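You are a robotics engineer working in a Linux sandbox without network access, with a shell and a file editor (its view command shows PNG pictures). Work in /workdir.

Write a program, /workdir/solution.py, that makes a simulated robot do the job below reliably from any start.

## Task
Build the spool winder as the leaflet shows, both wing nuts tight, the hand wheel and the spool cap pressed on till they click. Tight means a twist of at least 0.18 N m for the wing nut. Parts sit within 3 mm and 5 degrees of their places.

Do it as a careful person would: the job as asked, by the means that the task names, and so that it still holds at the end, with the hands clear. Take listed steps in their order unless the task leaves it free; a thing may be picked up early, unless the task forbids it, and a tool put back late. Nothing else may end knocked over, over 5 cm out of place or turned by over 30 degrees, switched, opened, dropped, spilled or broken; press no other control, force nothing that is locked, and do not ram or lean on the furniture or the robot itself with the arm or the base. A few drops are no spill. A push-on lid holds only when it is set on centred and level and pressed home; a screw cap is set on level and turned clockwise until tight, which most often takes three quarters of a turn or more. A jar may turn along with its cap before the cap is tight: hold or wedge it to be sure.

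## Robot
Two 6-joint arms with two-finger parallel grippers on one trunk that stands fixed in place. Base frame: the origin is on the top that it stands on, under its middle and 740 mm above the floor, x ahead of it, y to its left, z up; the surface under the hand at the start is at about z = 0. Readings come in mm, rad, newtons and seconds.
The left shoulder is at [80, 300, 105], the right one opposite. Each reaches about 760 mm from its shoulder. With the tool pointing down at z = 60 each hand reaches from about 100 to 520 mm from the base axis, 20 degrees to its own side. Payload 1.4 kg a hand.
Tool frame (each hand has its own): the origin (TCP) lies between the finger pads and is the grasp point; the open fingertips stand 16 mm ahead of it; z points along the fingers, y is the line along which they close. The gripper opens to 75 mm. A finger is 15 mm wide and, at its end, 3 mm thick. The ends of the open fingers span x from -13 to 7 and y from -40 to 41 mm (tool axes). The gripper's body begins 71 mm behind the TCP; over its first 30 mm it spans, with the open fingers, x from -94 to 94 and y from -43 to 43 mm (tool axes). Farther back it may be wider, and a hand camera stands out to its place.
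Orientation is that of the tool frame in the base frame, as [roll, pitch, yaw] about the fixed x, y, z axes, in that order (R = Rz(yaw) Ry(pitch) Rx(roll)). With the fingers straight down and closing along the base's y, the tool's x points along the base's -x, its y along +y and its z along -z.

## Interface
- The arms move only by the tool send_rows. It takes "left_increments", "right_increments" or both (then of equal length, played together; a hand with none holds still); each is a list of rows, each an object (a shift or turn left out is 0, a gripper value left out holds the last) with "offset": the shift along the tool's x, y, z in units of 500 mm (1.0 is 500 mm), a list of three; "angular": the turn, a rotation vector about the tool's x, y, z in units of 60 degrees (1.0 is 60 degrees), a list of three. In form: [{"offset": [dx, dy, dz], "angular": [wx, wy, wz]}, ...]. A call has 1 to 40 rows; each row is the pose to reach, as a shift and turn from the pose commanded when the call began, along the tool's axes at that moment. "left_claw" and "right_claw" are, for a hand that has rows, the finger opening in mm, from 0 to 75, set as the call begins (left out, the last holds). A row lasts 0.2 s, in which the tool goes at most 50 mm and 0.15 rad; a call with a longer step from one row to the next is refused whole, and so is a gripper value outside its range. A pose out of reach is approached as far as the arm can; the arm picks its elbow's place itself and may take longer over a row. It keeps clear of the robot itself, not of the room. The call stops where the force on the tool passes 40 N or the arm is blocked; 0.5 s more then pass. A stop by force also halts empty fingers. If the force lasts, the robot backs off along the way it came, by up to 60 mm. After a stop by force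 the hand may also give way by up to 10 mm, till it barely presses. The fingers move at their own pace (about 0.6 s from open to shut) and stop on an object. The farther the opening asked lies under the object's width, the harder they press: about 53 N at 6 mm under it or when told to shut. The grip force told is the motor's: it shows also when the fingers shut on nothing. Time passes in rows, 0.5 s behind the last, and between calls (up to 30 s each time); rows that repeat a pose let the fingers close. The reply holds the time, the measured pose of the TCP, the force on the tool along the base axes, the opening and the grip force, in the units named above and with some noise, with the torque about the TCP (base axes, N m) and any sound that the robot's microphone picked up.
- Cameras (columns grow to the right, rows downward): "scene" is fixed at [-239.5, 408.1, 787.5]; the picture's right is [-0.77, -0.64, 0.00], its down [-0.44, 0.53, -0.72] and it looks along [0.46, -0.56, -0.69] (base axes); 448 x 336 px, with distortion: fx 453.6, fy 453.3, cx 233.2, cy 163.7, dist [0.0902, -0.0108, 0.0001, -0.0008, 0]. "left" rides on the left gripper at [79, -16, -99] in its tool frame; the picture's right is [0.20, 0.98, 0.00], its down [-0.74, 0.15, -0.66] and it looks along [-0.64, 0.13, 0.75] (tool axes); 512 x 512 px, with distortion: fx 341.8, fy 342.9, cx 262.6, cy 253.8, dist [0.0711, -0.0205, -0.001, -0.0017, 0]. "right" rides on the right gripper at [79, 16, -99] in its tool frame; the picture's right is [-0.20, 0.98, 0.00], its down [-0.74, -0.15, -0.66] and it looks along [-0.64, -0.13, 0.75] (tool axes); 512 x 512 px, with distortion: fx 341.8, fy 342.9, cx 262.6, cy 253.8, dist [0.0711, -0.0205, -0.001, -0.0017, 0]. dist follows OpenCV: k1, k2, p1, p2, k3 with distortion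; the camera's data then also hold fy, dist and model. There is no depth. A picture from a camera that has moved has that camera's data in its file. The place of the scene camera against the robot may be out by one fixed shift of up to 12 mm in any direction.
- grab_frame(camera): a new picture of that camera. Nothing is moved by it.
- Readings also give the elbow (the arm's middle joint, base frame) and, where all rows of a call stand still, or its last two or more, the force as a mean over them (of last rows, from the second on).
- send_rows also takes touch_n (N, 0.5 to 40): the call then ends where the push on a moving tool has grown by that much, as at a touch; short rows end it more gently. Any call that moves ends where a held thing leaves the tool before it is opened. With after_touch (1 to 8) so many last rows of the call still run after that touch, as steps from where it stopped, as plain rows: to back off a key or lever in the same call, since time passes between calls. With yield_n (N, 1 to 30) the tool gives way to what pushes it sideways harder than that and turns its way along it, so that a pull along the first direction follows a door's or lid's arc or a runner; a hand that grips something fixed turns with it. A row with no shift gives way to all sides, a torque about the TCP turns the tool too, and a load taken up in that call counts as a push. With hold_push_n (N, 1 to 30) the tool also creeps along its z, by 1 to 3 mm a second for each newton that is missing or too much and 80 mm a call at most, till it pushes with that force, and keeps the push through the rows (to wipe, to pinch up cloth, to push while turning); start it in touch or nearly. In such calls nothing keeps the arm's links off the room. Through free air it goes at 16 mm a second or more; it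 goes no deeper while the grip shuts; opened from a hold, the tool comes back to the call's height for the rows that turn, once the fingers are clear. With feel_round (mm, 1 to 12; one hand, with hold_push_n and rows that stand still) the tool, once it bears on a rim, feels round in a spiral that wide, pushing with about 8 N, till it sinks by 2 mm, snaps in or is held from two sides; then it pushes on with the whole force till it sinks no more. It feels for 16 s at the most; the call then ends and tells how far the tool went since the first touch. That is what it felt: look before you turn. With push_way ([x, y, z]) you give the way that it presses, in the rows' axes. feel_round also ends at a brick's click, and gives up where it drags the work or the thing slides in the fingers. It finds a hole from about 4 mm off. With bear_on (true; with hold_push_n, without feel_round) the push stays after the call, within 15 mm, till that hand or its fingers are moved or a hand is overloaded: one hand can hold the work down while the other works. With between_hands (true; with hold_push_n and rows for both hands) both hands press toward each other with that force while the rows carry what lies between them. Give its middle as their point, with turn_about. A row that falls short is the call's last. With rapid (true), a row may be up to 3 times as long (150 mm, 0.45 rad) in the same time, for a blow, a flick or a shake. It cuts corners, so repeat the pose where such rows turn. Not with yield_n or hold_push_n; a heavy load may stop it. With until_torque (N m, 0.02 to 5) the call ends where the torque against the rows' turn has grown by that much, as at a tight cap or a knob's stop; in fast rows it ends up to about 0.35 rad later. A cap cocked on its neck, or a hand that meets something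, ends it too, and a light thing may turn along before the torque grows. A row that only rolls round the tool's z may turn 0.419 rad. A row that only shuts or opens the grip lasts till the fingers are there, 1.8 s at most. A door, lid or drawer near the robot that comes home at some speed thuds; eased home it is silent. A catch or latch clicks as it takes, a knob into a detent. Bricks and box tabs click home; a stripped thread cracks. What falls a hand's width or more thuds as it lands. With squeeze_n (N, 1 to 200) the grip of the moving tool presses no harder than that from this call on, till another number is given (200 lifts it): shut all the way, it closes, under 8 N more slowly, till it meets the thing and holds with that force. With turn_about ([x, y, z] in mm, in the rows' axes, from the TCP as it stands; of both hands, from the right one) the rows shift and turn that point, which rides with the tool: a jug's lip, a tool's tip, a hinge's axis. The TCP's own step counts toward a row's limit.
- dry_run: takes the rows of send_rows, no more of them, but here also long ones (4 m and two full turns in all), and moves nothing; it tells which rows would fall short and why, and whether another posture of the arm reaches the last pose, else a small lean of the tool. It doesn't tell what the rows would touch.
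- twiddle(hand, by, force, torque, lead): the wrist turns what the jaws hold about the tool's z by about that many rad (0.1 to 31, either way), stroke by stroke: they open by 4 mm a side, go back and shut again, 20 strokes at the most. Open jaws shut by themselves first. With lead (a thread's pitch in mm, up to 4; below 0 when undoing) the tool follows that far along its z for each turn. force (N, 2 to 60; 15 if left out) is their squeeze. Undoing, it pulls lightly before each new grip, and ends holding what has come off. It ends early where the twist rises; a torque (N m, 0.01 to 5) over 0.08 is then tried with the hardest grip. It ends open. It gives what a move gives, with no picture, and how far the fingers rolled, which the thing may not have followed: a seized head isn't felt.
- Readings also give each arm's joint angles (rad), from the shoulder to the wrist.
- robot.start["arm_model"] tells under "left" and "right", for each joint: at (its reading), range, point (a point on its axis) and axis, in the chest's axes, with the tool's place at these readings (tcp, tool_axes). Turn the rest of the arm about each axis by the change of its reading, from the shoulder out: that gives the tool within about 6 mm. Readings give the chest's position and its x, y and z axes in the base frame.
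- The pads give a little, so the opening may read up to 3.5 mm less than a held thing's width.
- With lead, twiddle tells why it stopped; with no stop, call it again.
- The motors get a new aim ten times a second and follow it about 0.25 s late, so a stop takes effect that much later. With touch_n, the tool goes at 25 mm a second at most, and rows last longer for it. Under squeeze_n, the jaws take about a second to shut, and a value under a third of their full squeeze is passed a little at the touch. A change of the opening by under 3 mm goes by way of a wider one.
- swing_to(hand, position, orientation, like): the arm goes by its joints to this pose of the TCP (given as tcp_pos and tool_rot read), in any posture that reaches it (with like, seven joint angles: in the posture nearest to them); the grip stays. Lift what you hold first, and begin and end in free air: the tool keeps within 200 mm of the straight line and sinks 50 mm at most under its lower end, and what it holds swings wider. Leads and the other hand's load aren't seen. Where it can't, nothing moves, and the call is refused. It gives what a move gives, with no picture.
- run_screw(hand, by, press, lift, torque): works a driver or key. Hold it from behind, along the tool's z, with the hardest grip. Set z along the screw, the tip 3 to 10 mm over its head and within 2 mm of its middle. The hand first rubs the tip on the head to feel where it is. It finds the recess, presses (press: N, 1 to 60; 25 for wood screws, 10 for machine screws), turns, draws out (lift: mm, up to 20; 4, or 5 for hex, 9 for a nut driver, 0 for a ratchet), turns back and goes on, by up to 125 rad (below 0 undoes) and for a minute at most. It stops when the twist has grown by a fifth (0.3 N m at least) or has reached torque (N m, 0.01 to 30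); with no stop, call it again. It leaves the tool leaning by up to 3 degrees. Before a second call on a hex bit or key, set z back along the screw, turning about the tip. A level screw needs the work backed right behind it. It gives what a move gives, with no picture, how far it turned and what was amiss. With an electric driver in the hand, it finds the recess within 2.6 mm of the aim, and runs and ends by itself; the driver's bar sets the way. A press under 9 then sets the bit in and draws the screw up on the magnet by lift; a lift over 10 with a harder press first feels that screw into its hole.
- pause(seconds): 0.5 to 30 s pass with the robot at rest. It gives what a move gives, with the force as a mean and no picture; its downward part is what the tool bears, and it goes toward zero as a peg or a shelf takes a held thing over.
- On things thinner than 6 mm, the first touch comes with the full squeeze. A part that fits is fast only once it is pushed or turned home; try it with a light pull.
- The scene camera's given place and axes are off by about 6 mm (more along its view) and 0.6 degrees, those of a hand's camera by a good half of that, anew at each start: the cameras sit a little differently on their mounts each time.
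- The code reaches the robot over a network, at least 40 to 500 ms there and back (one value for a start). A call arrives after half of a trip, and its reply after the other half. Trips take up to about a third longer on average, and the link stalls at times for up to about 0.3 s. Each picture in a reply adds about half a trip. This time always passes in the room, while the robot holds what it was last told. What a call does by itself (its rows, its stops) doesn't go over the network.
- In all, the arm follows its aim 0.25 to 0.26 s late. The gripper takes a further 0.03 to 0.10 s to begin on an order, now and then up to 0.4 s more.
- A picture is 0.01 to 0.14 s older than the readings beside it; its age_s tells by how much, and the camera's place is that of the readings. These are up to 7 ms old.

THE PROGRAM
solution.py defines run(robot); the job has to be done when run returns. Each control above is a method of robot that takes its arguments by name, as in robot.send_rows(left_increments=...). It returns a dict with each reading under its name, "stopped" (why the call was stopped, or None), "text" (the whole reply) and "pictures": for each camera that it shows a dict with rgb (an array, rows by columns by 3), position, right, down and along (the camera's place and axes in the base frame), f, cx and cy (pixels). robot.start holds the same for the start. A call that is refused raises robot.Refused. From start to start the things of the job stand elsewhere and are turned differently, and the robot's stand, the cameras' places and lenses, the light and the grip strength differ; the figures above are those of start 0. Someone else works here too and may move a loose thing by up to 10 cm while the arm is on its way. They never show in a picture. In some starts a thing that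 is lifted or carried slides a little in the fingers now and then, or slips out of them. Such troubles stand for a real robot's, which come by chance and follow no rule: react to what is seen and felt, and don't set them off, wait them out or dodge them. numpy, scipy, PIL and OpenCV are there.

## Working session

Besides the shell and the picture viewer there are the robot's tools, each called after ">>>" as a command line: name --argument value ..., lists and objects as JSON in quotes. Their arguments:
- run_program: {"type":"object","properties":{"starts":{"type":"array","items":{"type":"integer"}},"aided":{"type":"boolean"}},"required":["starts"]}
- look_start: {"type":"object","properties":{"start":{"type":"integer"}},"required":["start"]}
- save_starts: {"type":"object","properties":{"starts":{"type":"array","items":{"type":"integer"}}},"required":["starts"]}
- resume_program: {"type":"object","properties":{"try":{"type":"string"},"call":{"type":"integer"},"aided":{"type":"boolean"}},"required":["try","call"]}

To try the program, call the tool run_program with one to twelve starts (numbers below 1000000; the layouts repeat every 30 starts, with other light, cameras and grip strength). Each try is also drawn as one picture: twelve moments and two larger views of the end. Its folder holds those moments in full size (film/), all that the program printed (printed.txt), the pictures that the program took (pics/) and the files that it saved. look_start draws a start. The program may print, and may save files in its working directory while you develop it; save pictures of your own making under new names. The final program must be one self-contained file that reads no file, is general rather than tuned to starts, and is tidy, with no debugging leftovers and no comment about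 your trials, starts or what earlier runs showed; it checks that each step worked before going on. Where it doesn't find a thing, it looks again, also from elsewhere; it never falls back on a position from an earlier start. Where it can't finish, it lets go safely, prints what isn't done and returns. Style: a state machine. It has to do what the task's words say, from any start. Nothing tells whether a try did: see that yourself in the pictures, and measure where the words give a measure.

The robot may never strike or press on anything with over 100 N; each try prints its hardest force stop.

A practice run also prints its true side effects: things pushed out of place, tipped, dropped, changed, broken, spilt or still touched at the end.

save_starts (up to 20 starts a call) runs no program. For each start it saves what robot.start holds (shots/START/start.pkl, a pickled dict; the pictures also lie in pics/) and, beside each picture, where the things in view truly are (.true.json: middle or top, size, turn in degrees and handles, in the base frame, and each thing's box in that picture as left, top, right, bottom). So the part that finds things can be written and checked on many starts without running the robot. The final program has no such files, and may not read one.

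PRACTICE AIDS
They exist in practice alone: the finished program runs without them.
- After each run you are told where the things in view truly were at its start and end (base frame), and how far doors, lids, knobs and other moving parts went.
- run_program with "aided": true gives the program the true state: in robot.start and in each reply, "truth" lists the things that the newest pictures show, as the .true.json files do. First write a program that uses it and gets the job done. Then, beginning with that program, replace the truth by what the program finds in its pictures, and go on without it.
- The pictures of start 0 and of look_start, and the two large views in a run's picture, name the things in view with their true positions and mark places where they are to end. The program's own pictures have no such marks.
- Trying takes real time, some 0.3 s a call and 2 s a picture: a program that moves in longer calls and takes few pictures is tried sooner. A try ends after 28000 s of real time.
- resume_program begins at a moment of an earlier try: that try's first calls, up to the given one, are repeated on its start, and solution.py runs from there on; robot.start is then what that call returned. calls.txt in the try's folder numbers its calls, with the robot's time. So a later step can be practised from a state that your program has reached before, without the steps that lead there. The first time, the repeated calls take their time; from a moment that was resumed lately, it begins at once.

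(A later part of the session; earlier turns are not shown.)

>>> run_program --starts '[90,91,92,94,97,101,103,105,108,111,112,118]' --aided true

```text
start 90: the program ran to its end; ended at 1358 s after 390 calls; force stops 0; side effects: none; picture: runs/038_start90/film.png
truly, at the start (base frame, mm): winder base middle [348.0, -108.0, 23.0], turned -88.0 degrees; crank gear middle [166.0, 103.0, 18.0], turned 139.0 degrees; large idler gear middle [158.0, -46.0, 8.0], turned -79.0 degrees; spindle gear middle [266.0, 78.0, 33.0], turned 154.0 degrees; winder pillar middle [224.0, -83.0, 8.0], turned 45.0 degrees; winder pillar middle [422.0, 224.0, 8.0], turned -81.0 degrees; winder bridge middle [458.0, -188.0, 4.0], turned -80.0 degrees; empty sample spool middle [170.0, -282.0, 13.0], turned 92.0 degrees; guide post middle [227.0, -144.0, 32.0], turned 21.0 degrees; guide roller middle [395.0, -380.0, 7.0], turned 172.0 degrees; wing nut middle [422.0, 63.0, 8.0], turned -149.0 degrees; wing nut middle [414.0, 111.0, 8.0], turned -40.0 degrees; hand wheel middle [362.0, -307.0, 21.0], turned -43.0 degrees; spool cap middle [444.0, -407.0, 7.0], turned -95.0 degrees; fluted nut middle [400.0, 290.0, 6.0], turned -90.0 degrees; fluted nut middle [335.0, 300.0, 6.0], turned -90.0 degrees
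truly, at the end (base frame, mm): winder base middle [287.0, -97.0, 32.0], turned -74.0 degrees; steel axle middle [288.0, -38.0, 27.0], turned -18.0 degrees; crank gear middle [166.0, 103.0, 18.0], turned 139.0 degrees; small idler gear middle [329.0, 218.0, 8.0], turned -168.0 degrees; large idler gear middle [158.0, -46.0, 8.0], turned -79.0 degrees; spindle gear middle [266.0, 78.0, 33.0], turned 154.0 degrees; winder pillar middle [422.0, 224.0, 8.0], turned -81.0 degrees; winder bridge middle [458.0, -188.0, 4.0], turned -80.0 degrees; spool collar middle [162.0, -457.0, 4.0], turned 126.0 degrees; empty sample spool middle [170.0, -282.0, 13.0], turned 92.0 degrees; guide post middle [188.0, -148.0, 8.0], turned 113.0 degrees; guide roller middle [395.0, -380.0, 7.0], turned 172.0 degrees; hand wheel middle [362.0, -307.0, 21.0], turned -43.0 degrees; spool cap middle [444.0, -407.0, 7.0], turned -95.0 degrees; hex spacer middle [140.0, -585.0, 5.0], turned -39.0 degrees; terminal block middle [255.0, 399.0, 17.0], turned -90.0 degrees
carry: staged drop
carry: stopped in row 19 (right hand): the held thing left the tool; the commanded pose is now the measured one
pick: the fingers came down on something
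pick: the fingers came down on something
pick: the fingers came down on something
pick: the fingers came down on something
pick: the fingers came down on something
pick: the fingers came down on something
pick: the fingers came down on something
pick: the fingers came down on something
pick: the fingers came down on something
pick: the fingers came down on something
pick: the fingers came down on something
pick: the fingers came down on something
pick: the fingers came down on something
approach: the axle is not where it was
Not done: axle, axle, axle, crank gear, small idler, large idler, spindle gear, pillar, pillar, bridge, wing nut, wing nut, collar, hand wheel, spool, spool cap, guide post, guide roller
left 18

start 91: the program ran to its end; ended at 2621 s after 1031 calls; force stops 1, the hardest at 40 N; side effects: none; picture: runs/038_start91/film.png
truly, at the start (base frame, mm): winder base middle [302.0, -26.0, 23.0], turned -90.0 degrees; steel axle middle [275.0, -175.0, 21.0], turned -88.0 degrees; steel axle middle [276.0, -207.0, 21.0], turned -88.0 degrees; steel axle middle [277.0, -239.0, 21.0], turned -88.0 degrees; steel axle middle [278.0, -271.0, 21.0], turned -88.0 degrees; crank gear middle [310.0, 288.0, 18.0], turned 152.0 degrees; small idler gear middle [431.0, 132.0, 8.0], turned 40.0 degrees; large idler gear middle [284.0, 152.0, 8.0], turned -83.0 degrees; spindle gear middle [78.0, 148.0, 33.0], turned -100.0 degrees; winder pillar middle [198.0, 11.0, 8.0], turned 8.0 degrees; winder pillar middle [208.0, 96.0, 8.0], turned -120.0 degrees; winder bridge middle [449.0, -28.0, 4.0], turned -81.0 degrees; spool collar middle [408.0, -226.0, 4.0], turned -8.0 degrees; empty sample spool middle [354.0, -314.0, 13.0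], turned -73.0 degrees; guide post middle [341.0, -186.0, 32.0], turned 97.0 degrees; guide roller middle [150.0, -222.0, 7.0], turned 125.0 degrees
truly, at the end (base frame, mm): winder base middle [302.0, -27.0, 23.0], turned -90.0 degrees; steel axle middle [320.0, -11.0, 21.0], turned -79.0 degrees; steel axle middle [320.0, -44.0, 21.0], turned -57.0 degrees; crank gear middle [320.0, 29.0, 32.0], turned -29.0 degrees; small idler gear middle [319.0, -11.0, 22.0], turned -15.0 degrees; large idler gear middle [319.0, -44.0, 22.0], turned -117.0 degrees; spindle gear middle [319.0, -78.0, 47.0], turned -114.0 degrees; winder pillar middle [320.0, 73.0, 22.0], turned 7.0 degrees; winder pillar middle [319.0, -127.0, 22.0], turned -165.0 degrees; winder bridge middle [370.0, -32.0, 4.0], turned -91.0 degrees; spool collar middle [408.0, -226.0, 4.0], turned -8.0 degrees; empty sample spool middle [354.0, -314.0, 13.0], turned -73.0 degrees; guide post middle [341.0, -186.0, 32.0], turned 97.0 degrees; guide roller middle [150.0, -222.0, 7.0], turned 125.0 degrees; wing nut middle [410.0, 305.0, 8.0], turned 49.0 degrees; wing nut middle [152.0, 62.0, 8.0], turned 6.0 degrees
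carry: staged drop
carry: staged drop
verify: the crank gear is not on its seat
verify: the crank gear is not on its seat
verify: the crank gear is not on its seat
approach: the crank gear is not where it was
work_down: the crank gear does not go down
approach: the small idler is not where it was
carry: staged drop
approach: the small idler is not where it was
pick: stopped in row 6 (right hand): the force on the tool passed its limit at 40 N (the readings are from after the stop); the commanded pose is now the measured one
pick: the fingers missed the small idler
approach: the small idler is not where it was
carry: staged drop
verify: the bridge is not on its seat
verify: the fingers missed the bridge
verify: the fingers missed the bridge
choose: there is no way to take the bridge to its seat
left 9

start 92: the program ran to its end; ended at 2049 s after 923 calls; force stops 0; side effects: none; picture: runs/038_start92/film.png
truly, at the start (base frame, mm): winder base middle [354.0, -228.0, 23.0], turned -85.0 degrees; steel axle middle [255.0, -391.0, 21.0], turned -90.0 degrees; steel axle middle [255.0, -423.0, 21.0], turned -90.0 degrees; steel axle middle [255.0, -455.0, 21.0], turned -90.0 degrees; steel axle middle [255.0, -487.0, 21.0], turned -90.0 degrees; crank gear middle [311.0, -16.0, 18.0], turned -168.0 degrees; small idler gear middle [248.0, -124.0, 8.0], turned 114.0 degrees; large idler gear middle [161.0, -235.0, 8.0], turned -78.0 degrees; spindle gear middle [193.0, -10.0, 33.0], turned 37.0 degrees; winder pillar middle [388.0, 17.0, 8.0], turned 76.0 degrees; winder pillar middle [411.0, 87.0, 8.0], turned 29.0 degrees; winder bridge middle [459.0, -249.0, 4.0], turned -86.0 degrees; spool collar middle [478.0, -542.0, 4.0],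 turned -64.0 degrees; empty sample spool middle [422.0, -420.0, 13.0], turned -98.0 degrees; guide post middle [196.0, -451.0, 32.0], turned -21.0 degrees; guide roller middle [421.0, -503.0, 7.0], turned -109.0 degrees
truly, at the end (base frame, mm): winder base middle [354.0, -228.0, 23.0], turned -85.0 degrees; crank gear middle [366.0, -170.0, 32.0], turned 168.0 degrees; small idler gear middle [370.0, -210.0, 22.0], turned 151.0 degrees; large idler gear middle [374.0, -244.0, 22.0], turned -77.0 degrees; winder pillar middle [363.0, -127.0, 22.0], turned -163.0 degrees; winder bridge middle [371.0, -226.0, 34.0], turned -85.0 degrees; empty sample spool middle [376.0, -278.0, 59.0], turned -77.0 degrees; guide post middle [316.0, -231.0, 36.0], turned 44.0 degrees; guide roller middle [316.0, -231.0, 58.0], turned 3.0 degrees; wing nut middle [362.0, -127.0, 52.0], turned 147.0 degrees; wing nut middle [381.0, -326.0, 52.0], turned -58.0 degrees; hand wheel middle [366.0, -170.0, 61.0], turned -101.0 degrees; spool cap middle [376.0, -278.0, 79.0], turned -38.0 degrees; axle holder middle [255.0, -455.0, 7.0], turned -90.0 degrees; hex spacer middle [140.0, -685.0, 5.0], turned -39.0 degrees; hot end middle [206.0, -808.0, 11.0], turned -20.0 degrees
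carry: staged drop
verify: the fingers missed the axle
verify: the axle is not on its seat
verify: the axle is not on its seat
carry: staged drop
carry: staged drop
carry: staged drop
The hand wheel has clicked.
carry: staged drop
The spool cap has clicked.
carry: staged drop
pick: the fingers came down on something
The winder is built.
left 0

start 94: the program ran to its end; ended at 1278 s after 563 calls; force stops 0; side effects: none; picture: runs/038_start94/film.png
truly, at the start (base frame, mm): winder base middle [321.0, -219.0, 23.0], turned -90.0 degrees; steel axle middle [261.0, -486.0, 21.0], turned -88.0 degrees; crank gear middle [136.0, -26.0, 18.0], turned -173.0 degrees; small idler gear middle [354.0, -20.0, 8.0], turned -78.0 degrees; large idler gear middle [151.0, -230.0, 8.0], turned 133.0 degrees; spindle gear middle [136.0, -150.0, 33.0], turned 44.0 degrees; winder pillar middle [136.0, 129.0, 8.0], turned 139.0 degrees; winder pillar middle [236.0, -142.0, 8.0], turned -94.0 degrees; winder bridge middle [423.0, -163.0, 4.0], turned -93.0 degrees; spool collar middle [424.0, -482.0, 4.0], turned -53.0 degrees; guide post middle [232.0, -253.0, 32.0], turned -73.0 degrees; guide roller middle [387.0, -542.0, 7.0], turned -39.0 degrees; wing nut middle [413.0, -10.0, 8.0], turned -84.0 degrees; wing nut middle [407.0, 108.0, 8.0], turned 73.0 degrees; hand wheel middle [423.0, -384.0, 21.0], turned -75.0 degrees; spool cap middle [623.0, -521.0, 7.0], turned 26.0 degrees
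truly, at the end (base frame, mm): winder base middle [321.0, -219.0, 23.0], turned -90.0 degrees; crank gear middle [136.0, -26.0, 18.0], turned -173.0 degrees; small idler gear middle [354.0, -20.0, 8.0], turned -78.0 degrees; large idler gear middle [151.0, -230.0, 8.0], turned 133.0 degrees; spindle gear middle [136.0, -150.0, 33.0], turned 44.0 degrees; winder pillar middle [136.0, 129.0, 8.0], turned 139.0 degrees; winder pillar middle [236.0, -142.0, 8.0], turned -94.0 degrees; winder bridge middle [423.0, -163.0, 4.0], turned -93.0 degrees; spool collar middle [424.0, -482.0, 4.0], turned -53.0 degrees; empty sample spool middle [132.0, -450.0, 13.0], turned 122.0 degrees; guide post middle [232.0, -253.0, 32.0], turned -73.0 degrees; guide roller middle [393.0, -546.0, 7.0], turned -41.0 degrees; wing nut middle [413.0, -10.0, 8.0], turned -84.0 degrees; wing nut middle [407.0, 108.0, 8.0], turned 73.0 degrees; hand wheel middle [423.0, -384.0, 21.0], turned -75.0 degrees; axle holder middle [258.0, -454.0, 7.0], turned -87.0 degrees
carry: staged drop
approach: the axle is not where it was
choose: there is no way to take the axle to its seat
choose: there is no way to take the axle to its seat
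choose: there is no way to take the axle to its seat
choose: there is no way to take the axle to its seat
choose: there is no way to take the axle to its seat
choose: there is no way to take the axle to its seat
choose: there is no way to take the axle to its seat
choose: there is no way to take the axle to its seat
choose: there is no way to take the axle to its seat
choose: there is no way to take the axle to its seat
choose: there is no way to take the axle to its seat
choose: there is no way to take the axle to its seat
choose: there is no way to take the axle to its seat
choose: there is no way to take the axle to its seat
choose: there is no way to take the axle to its seat
approach: the axle is not where it was
choose: there is no way to take the axle to its seat
choose: there is no way to take the axle to its seat
Not done: axle, crank gear, small idler, large idler, spindle gear, pillar, pillar, bridge, wing nut, wing nut, collar, hand wheel, spool, spool cap, guide post, guide roller
left 16

start 97: the program ran to its end; ended at 2019 s after 1160 calls; force stops 0; side effects: none; picture: runs/038_start97/film.png
truly, at the start (base frame, mm): winder base middle [174.0, -122.0, 23.0], turned -170.0 degrees; steel axle middle [354.0, -246.0, 21.0], turned -95.0 degrees; steel axle middle [351.0, -278.0, 21.0], turned -95.0 degrees; steel axle middle [348.0, -309.0, 21.0], turned -95.0 degrees; steel axle middle [345.0, -341.0, 21.0], turned -95.0 degrees; crank gear middle [100.0, 17.0, 18.0], turned -17.0 degrees; small idler gear middle [172.0, 155.0, 8.0], turned 122.0 degrees; large idler gear middle [209.0, 3.0, 8.0], turned -121.0 degrees; spindle gear middle [255.0, 126.0, 33.0], turned -30.0 degrees; winder pillar middle [422.0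, -132.0, 8.0], turned -32.0 degrees; winder bridge middle [360.0, -65.0, 4.0], turned 91.0 degrees; spool collar middle [516.0, -442.0, 4.0], turned -87.0 degrees; empty sample spool middle [429.0, -429.0, 13.0], turned 173.0 degrees; guide post middle [212.0, -281.0, 32.0], turned 47.0 degrees; guide roller middle [293.0, -282.0, 7.0], turned -172.0 degrees; wing nut middle [371.0, 190.0, 8.0], turned 34.0 degrees
truly, at the end (base frame, mm): winder base middle [173.0, -123.0, 23.0], turned -170.0 degrees; crank gear middle [232.0, -131.0, 32.0], turned -77.0 degrees; small idler gear middle [192.0, -138.0, 22.0], turned 108.0 degrees; large idler gear middle [159.0, -144.0, 22.0], turned -138.0 degrees; spindle gear middle [126.0, -150.0, 47.0], turned -74.0 degrees; winder bridge middle [177.0, -141.0, 34.0], turned -170.0 degrees; empty sample spool middle [125.0, -150.0, 59.0], turned -103.0 degrees; guide post middle [167.0, -85.0, 36.0], turned 49.0 degrees; guide roller middle [167.0, -86.0, 58.0], turned -117.0 degrees; wing nut middle [275.0, -122.0, 52.0], turned -129.0 degrees; wing nut middle [78.0, -158.0, 52.0], turned 67.0 degrees; hand wheel middle [232.0, -131.0, 61.0], turned 105.0 degrees; spool cap middle [126.0, -150.0, 79.0], turned -139.0 degrees; hex spacer middle [140.0, -585.0, 5.0], turned -39.0 degrees; hex spacer middle [135.0, -695.0, 5.0], turned -56.0 degrees; hot end middle [206.0, -708.0, 11.0], turned -20.0 degrees
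carry: staged drop
verify: the axle is not on its seat
verify: the fingers missed the axle
verify: the axle is not on its seat
carry: staged drop
carry: staged drop
carry: staged drop
start_thread: the wing nut is beside its stud
start_thread: the wing nut is beside its stud
start_thread: the wing nut is beside its stud
The hand wheel has clicked.
carry: staged drop
The spool cap has clicked.
carry: staged drop
The winder is built.
left 0

start 101: the program ran to its end; ended at 2665 s after 1172 calls; force stops 0; side effects: none; picture: runs/038_start101/film.png
truly, at the start (base frame, mm): winder base middle [341.0, -237.0, 23.0], turned -95.0 degrees; steel axle middle [255.0, -487.0, 21.0], turned -90.0 degrees; crank gear middle [210.0, -224.0, 18.0], turned 47.0 degrees; small idler gear middle [196.0, 50.0, 8.0], turned -86.0 degrees; large idler gear middle [210.0, -17.0, 8.0], turned -163.0 degrees; spindle gear middle [339.0, 23.0, 33.0], turned -126.0 degrees; winder pillar middle [414.0, 5.0, 8.0], turned 97.0 degrees; winder pillar middle [249.0, -155.0, 8.0], turned -121.0 degrees; winder bridge middle [450.0, -271.0, 4.0], turned -90.0 degrees; spool collar middle [322.0, -514.0, 4.0], turned -77.0 degrees; empty sample spool middle [360.0, -433.0, 13.0], turned -58.0 degrees; guide post middle [62.0, -427.0, 32.0], turned 67.0 degrees; guide roller middle [206.0, -533.0, 7.0], turned -78.0 degrees; wing nut middle [145.0, 105.0, 8.0], turned 178.0 degrees; wing nut middle [320.0, 112.0, 8.0], turned 68.0 degrees; hand wheel middle [189.0, -357.0, 21.0], turned -81.0 degrees
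truly, at the end (base frame, mm): winder base middle [341.0, -237.0, 23.0], turned -95.0 degrees; crank gear middle [364.0, -182.0, 32.0], turned 28.0 degrees; small idler gear middle [360.0, -222.0, 22.0], turned -77.0 degrees; large idler gear middle [444.0, -291.0, 16.0], turned -150.0 degrees; spindle gear middle [339.0, 23.0, 33.0], turned -126.0 degrees; winder pillar middle [414.0, 5.0, 8.0], turned 97.0 degrees; winder pillar middle [249.0, -155.0, 8.0], turned -121.0 degrees; winder bridge middle [450.0, -271.0, 4.0], turned -90.0 degrees; spool collar middle [322.0, -514.0, 4.0], turned -77.0 degrees; empty sample spool middle [360.0, -433.0, 13.0], turned -58.0 degrees; guide post middle [62.0, -427.0, 32.0], turned 67.0 degrees; guide roller middle [206.0, -533.0, 7.0], turned -78.0 degrees; wing nut middle [145.0, 105.0, 8.0], turned 178.0 degrees; wing nut middle [320.0, 112.0, 8.0], turned 68.0 degrees; hand wheel middle [189.0, -357.0, 21.0], turned -81.0 degrees; spool cap middle [446.0, -444.0, 7.0], turned -42.0 degrees
carry: staged drop
verify: the axle is not on its seat
verify: the axle is not on its seat
verify: the axle is not on its seat
approach: the axle is not where it was
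approach: the axle is not where it was
search: the axle is nowhere to be seen
carry: staged drop
verify: the crank gear is not on its seat
verify: the crank gear is not on its seat
verify: the crank gear is not on its seat
carry: staged drop
verify: the fingers missed the large idler
verify: the fingers missed the large idler
verify: the fingers missed the large idler
search: the large idler is nowhere to be seen
search: the large idler is nowhere to be seen
left 13

start 103: the program ran to its end; ended at 1277 s after 701 calls; force stops 0; side effects: none; picture: runs/038_start103/film.png
truly, at the start (base frame, mm): winder base middle [237.0, -24.0, 23.0], turned -166.0 degrees; steel axle middle [242.0, -179.0, 21.0], turned -87.0 degrees; steel axle middle [243.0, -211.0, 21.0], turned -87.0 degrees; steel axle middle [245.0, -243.0, 21.0], turned -87.0 degrees; steel axle middle [247.0, -275.0, 21.0], turned -87.0 degrees; crank gear middle [362.0, 118.0, 18.0], turned -72.0 degrees; small idler gear middle [427.0, 211.0, 8.0], turned -30.0 degrees; large idler gear middle [293.0, 206.0, 8.0], turned 103.0 degrees; spindle gear middle [126.0, 182.0, 33.0], turned 89.0 degrees; winder pillar middle [392.0, 326.0, 8.0], turned -116.0 degrees; winder pillar middle [453.0, 16.0, 8.0], turned 2.0 degrees; winder bridge middle [408.0, -59.0, 4.0], turned 91.0 degrees; spool collar middle [114.0, -164.0, 4.0], turned -135.0 degrees; empty sample spool middle [436.0, -340.0, 13.0], turned 152.0 degrees; guide post middle [475.0, -101.0, 32.0], turned 145.0 degrees; guide roller middle [298.0, -306.0, 7.0], turned 109.0 degrees
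truly, at the end (base frame, mm): winder base middle [237.0, -24.0, 23.0], turned -166.0 degrees; steel axle middle [296.0, -28.0, 21.0], turned -76.0 degrees; steel axle middle [243.0, -211.0, 21.0], turned -87.0 degrees; steel axle middle [245.0, -243.0, 21.0], turned -86.0 degrees; steel axle middle [247.0, -275.0, 21.0], turned -86.0 degrees; spindle gear middle [126.0, 182.0, 33.0], turned 89.0 degrees; winder pillar middle [453.0, 16.0, 8.0], turned 2.0 degrees; winder bridge middle [408.0, -59.0, 4.0], turned 91.0 degrees; spool collar middle [114.0, -164.0, 4.0], turned -135.0 degrees; empty sample spool middle [436.0, -340.0, 13.0], turned 152.0 degrees; guide post middle [475.0, -101.0, 32.0], turned 145.0 degrees; guide roller middle [298.0, -306.0, 7.0], turned 109.0 degrees; wing nut middle [132.0, 101.0, 8.0], turned 141.0 degrees; hand wheel middle [432.0, -233.0, 21.0], turned -153.0 degrees; spool cap middle [604.0, -278.0, 7.0], turned 65.0 degrees; hex spacer middle [140.0, -485.0, 5.0], turned -39.0 degrees
carry: staged drop
search: the axle is nowhere to be seen
search: the axle is nowhere to be seen
search: the axle is nowhere to be seen
search: the axle is nowhere to be seen
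Not done: axle, axle, axle, crank gear, small idler, large idler, spindle gear, pillar, pillar, bridge, wing nut, wing nut, collar, hand wheel, spool, spool cap, guide post, guide roller
left 18

start 105: the program ran to its end; ended at 867 s after 381 calls; force stops 0; side effects: wd axle3 is still touched; picture: runs/038_start105/film.png
truly, at the start (base frame, mm): winder base middle [344.0, 5.0, 23.0], turned -92.0 degrees; crank gear middle [109.0, 152.0, 18.0], turned 148.0 degrees; small idler gear middle [320.0, 205.0, 8.0], turned -140.0 degrees; large idler gear middle [233.0, 46.0, 8.0], turned -60.0 degrees; spindle gear middle [167.0, 38.0, 33.0], turned 107.0 degrees; winder pillar middle [430.0, 284.0, 8.0], turned 129.0 degrees; winder pillar middle [403.0, 209.0, 8.0], turned -58.0 degrees; winder bridge middle [444.0, 11.0, 4.0], turned -91.0 degrees; spool collar middle [145.0, -34.0, 4.0], turned 172.0 degrees; empty sample spool middle [417.0, -257.0, 13.0], turned -118.0 degrees; guide post middle [296.0, -176.0, 32.0], turned 120.0 degrees; guide roller middle [336.0, -237.0, 7.0], turned 129.0 degrees; wing nut middle [383.0, 278.0, 8.0], turned 22.0 degrees; wing nut middle [270.0, 273.0, 8.0], turned -7.0 degrees; hand wheel middle [143.0, -156.0, 21.0], turned -12.0 degrees; spool cap middle [304.0, -348.0, 7.0], turned -140.0 degrees
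truly, at the end (base frame, mm): winder base middle [344.0, 5.0, 23.0], turned -92.0 degrees; steel axle middle [364.0, 60.0, 21.0], turned -62.0 degrees; steel axle middle [363.0, 20.0, 21.0], turned -17.0 degrees; steel axle middle [362.0, -14.0, 21.0], turned -45.0 degrees; steel axle middle [128.0, 488.0, 128.0], turned -130.0 degrees; crank gear middle [109.0, 152.0, 18.0], turned 148.0 degrees; winder pillar middle [430.0, 284.0, 8.0], turned 129.0 degrees; winder pillar middle [403.0, 209.0, 8.0], turned -58.0 degrees; winder bridge middle [444.0, 11.0, 4.0], turned -91.0 degrees; spool collar middle [145.0, -34.0, 4.0], turned 172.0 degrees; empty sample spool middle [417.0, -257.0, 13.0], turned -118.0 degrees; guide post middle [296.0, -176.0, 32.0], turned 120.0 degrees; guide roller middle [336.0, -237.0, 7.0], turned 129.0 degrees; wing nut middle [270.0, 273.0, 8.0], turned -7.0 degrees; hand wheel middle [143.0, -156.0, 21.0], turned -12.0 degrees; spool cap middle [304.0, -348.0, 7.0], turned -140.0 degrees
carry: staged drop
approach: the axle is not where it was
carry: staged drop
verify: the axle is not on its seat
verify: the axle is not on its seat
verify: the axle is not on its seat
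work_down: the axle does not go down
carry: a pose is out of reach
carry: a pose is out of reach
carry: a pose is out of reach
carry: a pose is out of reach
carry: a pose is out of reach
carry: a pose is out of reach
carry: a pose is out of reach
carry: a pose is out of reach
carry: a pose is out of reach
carry: a pose is out of reach
carry: a pose is out of reach
carry: a pose is out of reach
carry: a pose is out of reach
carry: a pose is out of reach
Not done: axle, crank gear, small idler, large idler, spindle gear, pillar, pillar, bridge, wing nut, wing nut, collar, hand wheel, spool, spool cap, guide post, guide roller
left 16

start 108: the program ran to its end; ended at 2085 s after 1175 calls; force stops 0; side effects: none; picture: runs/038_start108/film.png
truly, at the start (base frame, mm): winder base middle [261.0, 35.0, 23.0], turned 9.0 degrees; steel axle middle [269.0, -181.0, 21.0], turned -89.0 degrees; steel axle middle [269.0, -213.0, 21.0], turned -89.0 degrees; crank gear middle [355.0, 170.0, 18.0], turned -105.0 degrees; small idler gear middle [282.0, 152.0, 8.0], turned -65.0 degrees; large idler gear middle [155.0, 196.0, 8.0], turned -40.0 degrees; spindle gear middle [407.0, 319.0, 33.0], turned -152.0 degrees; winder pillar middle [182.0, 263.0, 8.0], turned 30.0 degrees; winder pillar middle [307.0, 230.0, 8.0], turned 15.0 degrees; winder bridge middle [427.0, -54.0, 4.0], turned -89.0 degrees; spool collar middle [116.0, -112.0, 4.0], turned -67.0 degrees; empty sample spool middle [240.0, -99.0, 13.0], turned 14.0 degrees; guide post middle [372.0, -279.0, 32.0], turned 21.0 degrees; guide roller middle [147.0, -214.0, 7.0], turned -108.0 degrees; wing nut middle [228.0, 261.0, 8.0], turned -177.0 degrees; wing nut middle [292.0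, 272.0, 8.0], turned -145.0 degrees
truly, at the end (base frame, mm): winder base middle [261.0, 35.0, 23.0], turned 9.0 degrees; steel axle middle [203.0, 44.0, 21.0], turned -51.0 degrees; steel axle middle [242.0, 50.0, 21.0], turned -36.0 degrees; crank gear middle [355.0, 170.0, 18.0], turned -105.0 degrees; small idler gear middle [282.0, 152.0, 8.0], turned -65.0 degrees; large idler gear middle [155.0, 196.0, 8.0], turned -40.0 degrees; spindle gear middle [407.0, 319.0, 33.0], turned -152.0 degrees; winder pillar middle [182.0, 263.0, 8.0], turned 30.0 degrees; winder pillar middle [307.0, 230.0, 8.0], turned 15.0 degrees; winder bridge middle [427.0, -54.0, 4.0], turned -89.0 degrees; spool collar middle [116.0, -112.0, 4.0], turned -67.0 degrees; empty sample spool middle [240.0, -99.0, 13.0], turned 14.0 degrees; guide roller middle [147.0, -214.0, 7.0], turned -108.0 degrees; wing nut middle [228.0, 261.0, 8.0], turned -177.0 degrees; wing nut middle [292.0, 272.0, 8.0], turned -145.0 degrees; hand wheel middle [325.0, -98.0, 21.0], turned -178.0 degrees
carry: staged drop
search: the axle is nowhere to be seen
search: the axle is nowhere to be seen
carry: staged drop
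search: the axle is nowhere to be seen
search: the axle is nowhere to be seen
search: the axle is nowhere to be seen
search: the axle is nowhere to be seen
Not done: axle, axle, crank gear, small idler, large idler, spindle gear, pillar, pillar, bridge, wing nut, wing nut, collar, hand wheel, spool, spool cap, guide post, guide roller
left 17

start 111: the program ran to its end; ended at 1546 s after 725 calls; force stops 0; side effects: none; picture: runs/038_start111/film.png
truly, at the start (base frame, mm): winder base middle [303.0, -1.0, 23.0], turned -91.0 degrees; steel axle middle [268.0, -211.0, 21.0], turned -94.0 degrees; steel axle middle [266.0, -243.0, 21.0], turned -94.0 degrees; steel axle middle [263.0, -275.0, 21.0], turned -94.0 degrees; steel axle middle [261.0, -307.0, 21.0], turned -94.0 degrees; crank gear middle [189.0, 240.0, 18.0], turned 19.0 degrees; small idler gear middle [478.0, 77.0, 8.0], turned 6.0 degrees; large idler gear middle [356.0, 209.0, 8.0], turned -171.0 degrees; spindle gear middle [262.0, 177.0, 33.0], turned -167.0 degrees; winder pillar middle [463.0, -195.0, 8.0], turned 63.0 degrees; winder pillar middle [408.0, -112.0, 8.0], turned -166.0 degrees; winder bridge middle [165.0, -9.0, 4.0], turned -73.0 degrees; spool collar middle [418.0, -22.0, 4.0], turned 100.0 degrees; empty sample spool middle [515.0, -305.0, 13.0], turned 90.0 degrees; guide post middle [410.0, -182.0, 32.0], turned 38.0 degrees; guide roller middle [161.0, -259.0, 7.0], turned -165.0 degrees
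truly, at the end (base frame, mm): winder base middle [303.0, -1.0, 23.0], turned -91.0 degrees; steel axle middle [266.0, -211.0, 21.0], turned -91.0 degrees; steel axle middle [321.0, 14.0, 21.0], turned -61.0 degrees; steel axle middle [262.0, -275.0, 21.0], turned -94.0 degrees; steel axle middle [322.0, 54.0, 21.0], turned -46.0 degrees; small idler gear middle [478.0, 77.0, 8.0], turned 6.0 degrees; large idler gear middle [356.0, 209.0, 8.0], turned -171.0 degrees; spindle gear middle [262.0, 177.0, 33.0], turned -167.0 degrees; winder pillar middle [463.0, -195.0, 8.0], turned 63.0 degrees; winder pillar middle [408.0, -112.0, 8.0], turned -166.0 degrees; winder bridge middle [165.0, -9.0, 4.0], turned -73.0 degrees; spool collar middle [418.0, -22.0, 4.0], turned 100.0 degrees; empty sample spool middle [515.0, -305.0, 13.0], turned 90.0 degrees; guide post middle [410.0, -182.0, 32.0], turned 38.0 degrees; guide roller middle [161.0, -259.0, 7.0], turned -165.0 degrees; wing nut middle [459.0, 153.0, 8.0], turned 5.0 degrees
carry: staged drop
search: the axle is nowhere to be seen
search: the axle is nowhere to be seen
search: the axle is nowhere to be seen
search: the axle is nowhere to be seen
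Not done: axle, axle, crank gear, small idler, large idler, spindle gear, pillar, pillar, bridge, wing nut, wing nut, collar, hand wheel, spool, spool cap, guide post, guide roller
left 17

start 112: the program ran to its end; ended at 2417 s after 1010 calls; force stops 0; side effects: none; picture: runs/038_start112/film.png
truly, at the start (base frame, mm): winder base middle [339.0, -290.0, 23.0], turned -89.0 degrees; steel axle middle [249.0, -515.0, 21.0], turned -97.0 degrees; steel axle middle [245.0, -546.0, 21.0], turned -97.0 degrees; steel axle middle [242.0, -578.0, 21.0], turned -97.0 degrees; steel axle middle [238.0, -610.0, 21.0], turned -97.0 degrees; crank gear middle [333.0, -117.0, 18.0], turned 61.0 degrees; small idler gear middle [228.0, -230.0, 8.0], turned 107.0 degrees; large idler gear middle [162.0, -331.0, 8.0], turned -79.0 degrees; spindle gear middle [324.0, 54.0, 33.0], turned 84.0 degrees; winder pillar middle [449.0, -152.0, 8.0], turned 7.0 degrees; winder pillar middle [318.0, -482.0, 8.0], turned -80.0 degrees; winder bridge middle [149.0, -515.0, 4.0], turned 70.0 degrees; spool collar middle [432.0, -473.0, 4.0], turned 37.0 degrees; empty sample spool middle [571.0, -611.0, 13.0], turned 156.0 degrees; guide post middle [479.0, -603.0, 32.0], turned 100.0 degrees; guide roller middle [421.0, -648.0, 7.0], turned 49.0 degrees
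truly, at the end (base frame, mm): winder base middle [339.0, -290.0, 23.0], turned -89.0 degrees; steel axle middle [250.0, -515.0, 21.0], turned -97.0 degrees; steel axle middle [357.0, -274.0, 21.0], turned 77.0 degrees; steel axle middle [356.0, -234.0, 21.0], turned -14.0 degrees; crank gear middle [333.0, -117.0, 18.0], turned 61.0 degrees; small idler gear middle [228.0, -230.0, 8.0], turned 107.0 degrees; large idler gear middle [162.0, -331.0, 8.0], turned -79.0 degrees; spindle gear middle [324.0, 54.0, 33.0], turned 84.0 degrees; winder pillar middle [449.0, -152.0, 8.0], turned 7.0 degrees; winder pillar middle [318.0, -482.0, 8.0], turned -80.0 degrees; winder bridge middle [149.0, -515.0, 4.0], turned 70.0 degrees; spool collar middle [432.0, -473.0, 4.0], turned 37.0 degrees; empty sample spool middle [571.0, -611.0, 13.0], turned 156.0 degrees; guide roller middle [421.0, -648.0, 7.0], turned 49.0 degrees; wing nut middle [147.0, -112.0, 8.0], turned -40.0 degrees; wing nut middle [261.0, -53.0, 8.0], turned 99.0 degrees
carry: staged drop
carry: staged drop
verify: the axle is not on its seat
verify: the fingers missed the axle
verify: the axle is not on its seat
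approach: the axle is not where it was
approach: the axle is not where it was
choose: there is no way to take the axle to its seat
choose: there is no way to take the axle to its seat
choose: there is no way to take the axle to its seat
left 16

start 118: the program ran to its end; ended at 1727 s after 904 calls; force stops 0; side effects: none; picture: runs/038_start118/film.png
truly, at the start (base frame, mm): winder base middle [328.0, -32.0, 23.0], turned -93.0 degrees; steel axle middle [250.0, -209.0, 21.0], turned -91.0 degrees; steel axle middle [249.0, -241.0, 21.0], turned -91.0 degrees; steel axle middle [249.0, -273.0, 21.0], turned -91.0 degrees; steel axle middle [248.0, -305.0, 21.0], turned -91.0 degrees; crank gear middle [170.0, -73.0, 18.0], turned 64.0 degrees; small idler gear middle [282.0, 156.0, 8.0], turned -6.0 degrees; large idler gear middle [417.0, 208.0, 8.0], turned 60.0 degrees; spindle gear middle [171.0, 99.0, 33.0], turned -49.0 degrees; winder pillar middle [105.0, 26.0, 8.0], turned -114.0 degrees; winder bridge middle [446.0, -3.0, 4.0], turned -97.0 degrees; spool collar middle [596.0, -340.0, 4.0], turned 25.0 degrees; empty sample spool middle [137.0, -196.0, 13.0], turned 24.0 degrees; guide post middle [457.0, -287.0, 32.0], turned -117.0 degrees; guide roller middle [318.0, -245.0, 7.0], turned -94.0 degrees; wing nut middle [234.0, 72.0, 8.0], turned -118.0 degrees
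truly, at the end (base frame, mm): winder base middle [328.0, -32.0, 23.0], turned -93.0 degrees; crank gear middle [348.0, 23.0, 32.0], turned 92.0 degrees; small idler gear middle [346.0, -17.0, 22.0], turned -42.0 degrees; large idler gear middle [345.0, -51.0, 22.0], turned 28.0 degrees; spindle gear middle [343.0, -85.0, 47.0], turned 28.0 degrees; winder pillar middle [340.0, -133.0, 22.0], turned -103.0 degrees; winder pillar middle [350.0, 67.0, 22.0], turned -101.0 degrees; winder bridge middle [403.0, -14.0, 4.0], turned -92.0 degrees; spool collar middle [596.0, -340.0, 4.0], turned 25.0 degrees; empty sample spool middle [137.0, -196.0, 13.0], turned 24.0 degrees; guide post middle [457.0, -287.0, 32.0], turned -117.0 degrees; guide roller middle [318.0, -245.0, 7.0], turned -94.0 degrees; wing nut middle [234.0, 72.0, 8.0], turned -118.0 degrees; hand wheel middle [385.0, -236.0, 21.0], turned 163.0 degrees; spool cap middle [338.0, -307.0, 7.0], turned 70.0 degrees; hex spacer middle [140.0, -485.0, 5.0], turned -39.0 degrees
approach: the small idler is not where it was
carry: staged drop
carry: staged drop
work_down: the spindle gear does not go down
carry: staged drop
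verify: the fingers missed the bridge
verify: the fingers missed the bridge
verify: the fingers missed the bridge
choose: there is no way to take the bridge to its seat
choose: there is no way to take the bridge to its seat
search: the bridge is nowhere to be seen
choose: there is no way to take the bridge to its seat
choose: there is no way to take the bridge to its seat
search: the bridge is nowhere to be seen
Not done: bridge, wing nut, wing nut, collar, hand wheel, spool, spool cap, guide post, guide roller
left 9
```

```bash
cd /workdir && ls && wc -l src/*.py && cat dev/dropper.py && cat dev/sum.sh
```

```text
dev
pics
runs
shots
solution.py
src
start0
tmp
   180 src/a_geometry.py
   298 src/b_camera.py
   314 src/c_shapes.py
   257 src/d_finding.py
   181 src/e_arm.py
   147 src/f_room.py
   231 src/g_plan.py
   652 src/h_job.py
  2260 total
import sys; sys.path.insert(0,'/workdir/dev')
import harness,lib
from lib import *
rng=np.random.default_rng(harness.start_no())
due=set(rng.choice(len(LEAFLET),6,replace=False).tolist())
def hook(b,st):
    n=len(LEAFLET)-len(b.todo)
    if st==b.straddle:
        s=b.step;b.base.kind=joined(b.base.kind,s.kind,s.frame(b.turn,b.level));b.todo.pop(0)
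        b.effort,b.misses,b.failed,b.doubted,b.pending,b.handled,b.setbacks=0,0,[],[],None,False,0;return b.choose
    if st==b.carry and n in due and not (b.robot.start['t']>1 and b.setbacks):
        due.remove(n)
        def carry():
            a=b.arm;T=b.over_seat(b.step.mouth+HOVER) if b.spot is None else shift(z=HOVER)@b.spot@b.grasp
            W=[a.aim]+b.room.route(a,T,a.opening,b.load());P=[]
            for p,q in zip(W,W[1:]):
                s=jacobian(a.hand,p)@(q-p);P+=list(np.linspace(p,q,int(max(norm(s[:3])/44,norm(s[3:])/.135))+2)[1:])
            k=int(rng.integers(1,len(P)));a.play(P[:k]);P+=P[-1:]*3
            lib.trace('DROP',b.part.kind.name,k,len(P)-3,(a.tool@inverse(b.grasp))[:3,3])
            a.play(P[k:k+3],**{a.hand+'_claw':min(75.,a.opening+9)});a.set_fingers(0)
            raise Setback('staged drop')
        return carry
    return st
def run(robot): harness.main(robot,hook=hook,limit=75)
for d in $(ls -d runs/$1_start* | sort -t t -k3n); do echo "## $d $(tail -1 $d/out.txt)"; grep 'SETBACK\|CRASH\|Error\|FERRY\|found \|DROP\|ABORT\|left the tool' $d/out.txt | sed 's/SETBACK//; s/  */ /g' | cut -c1-${2:-110} | head -${3:-14}; done
```

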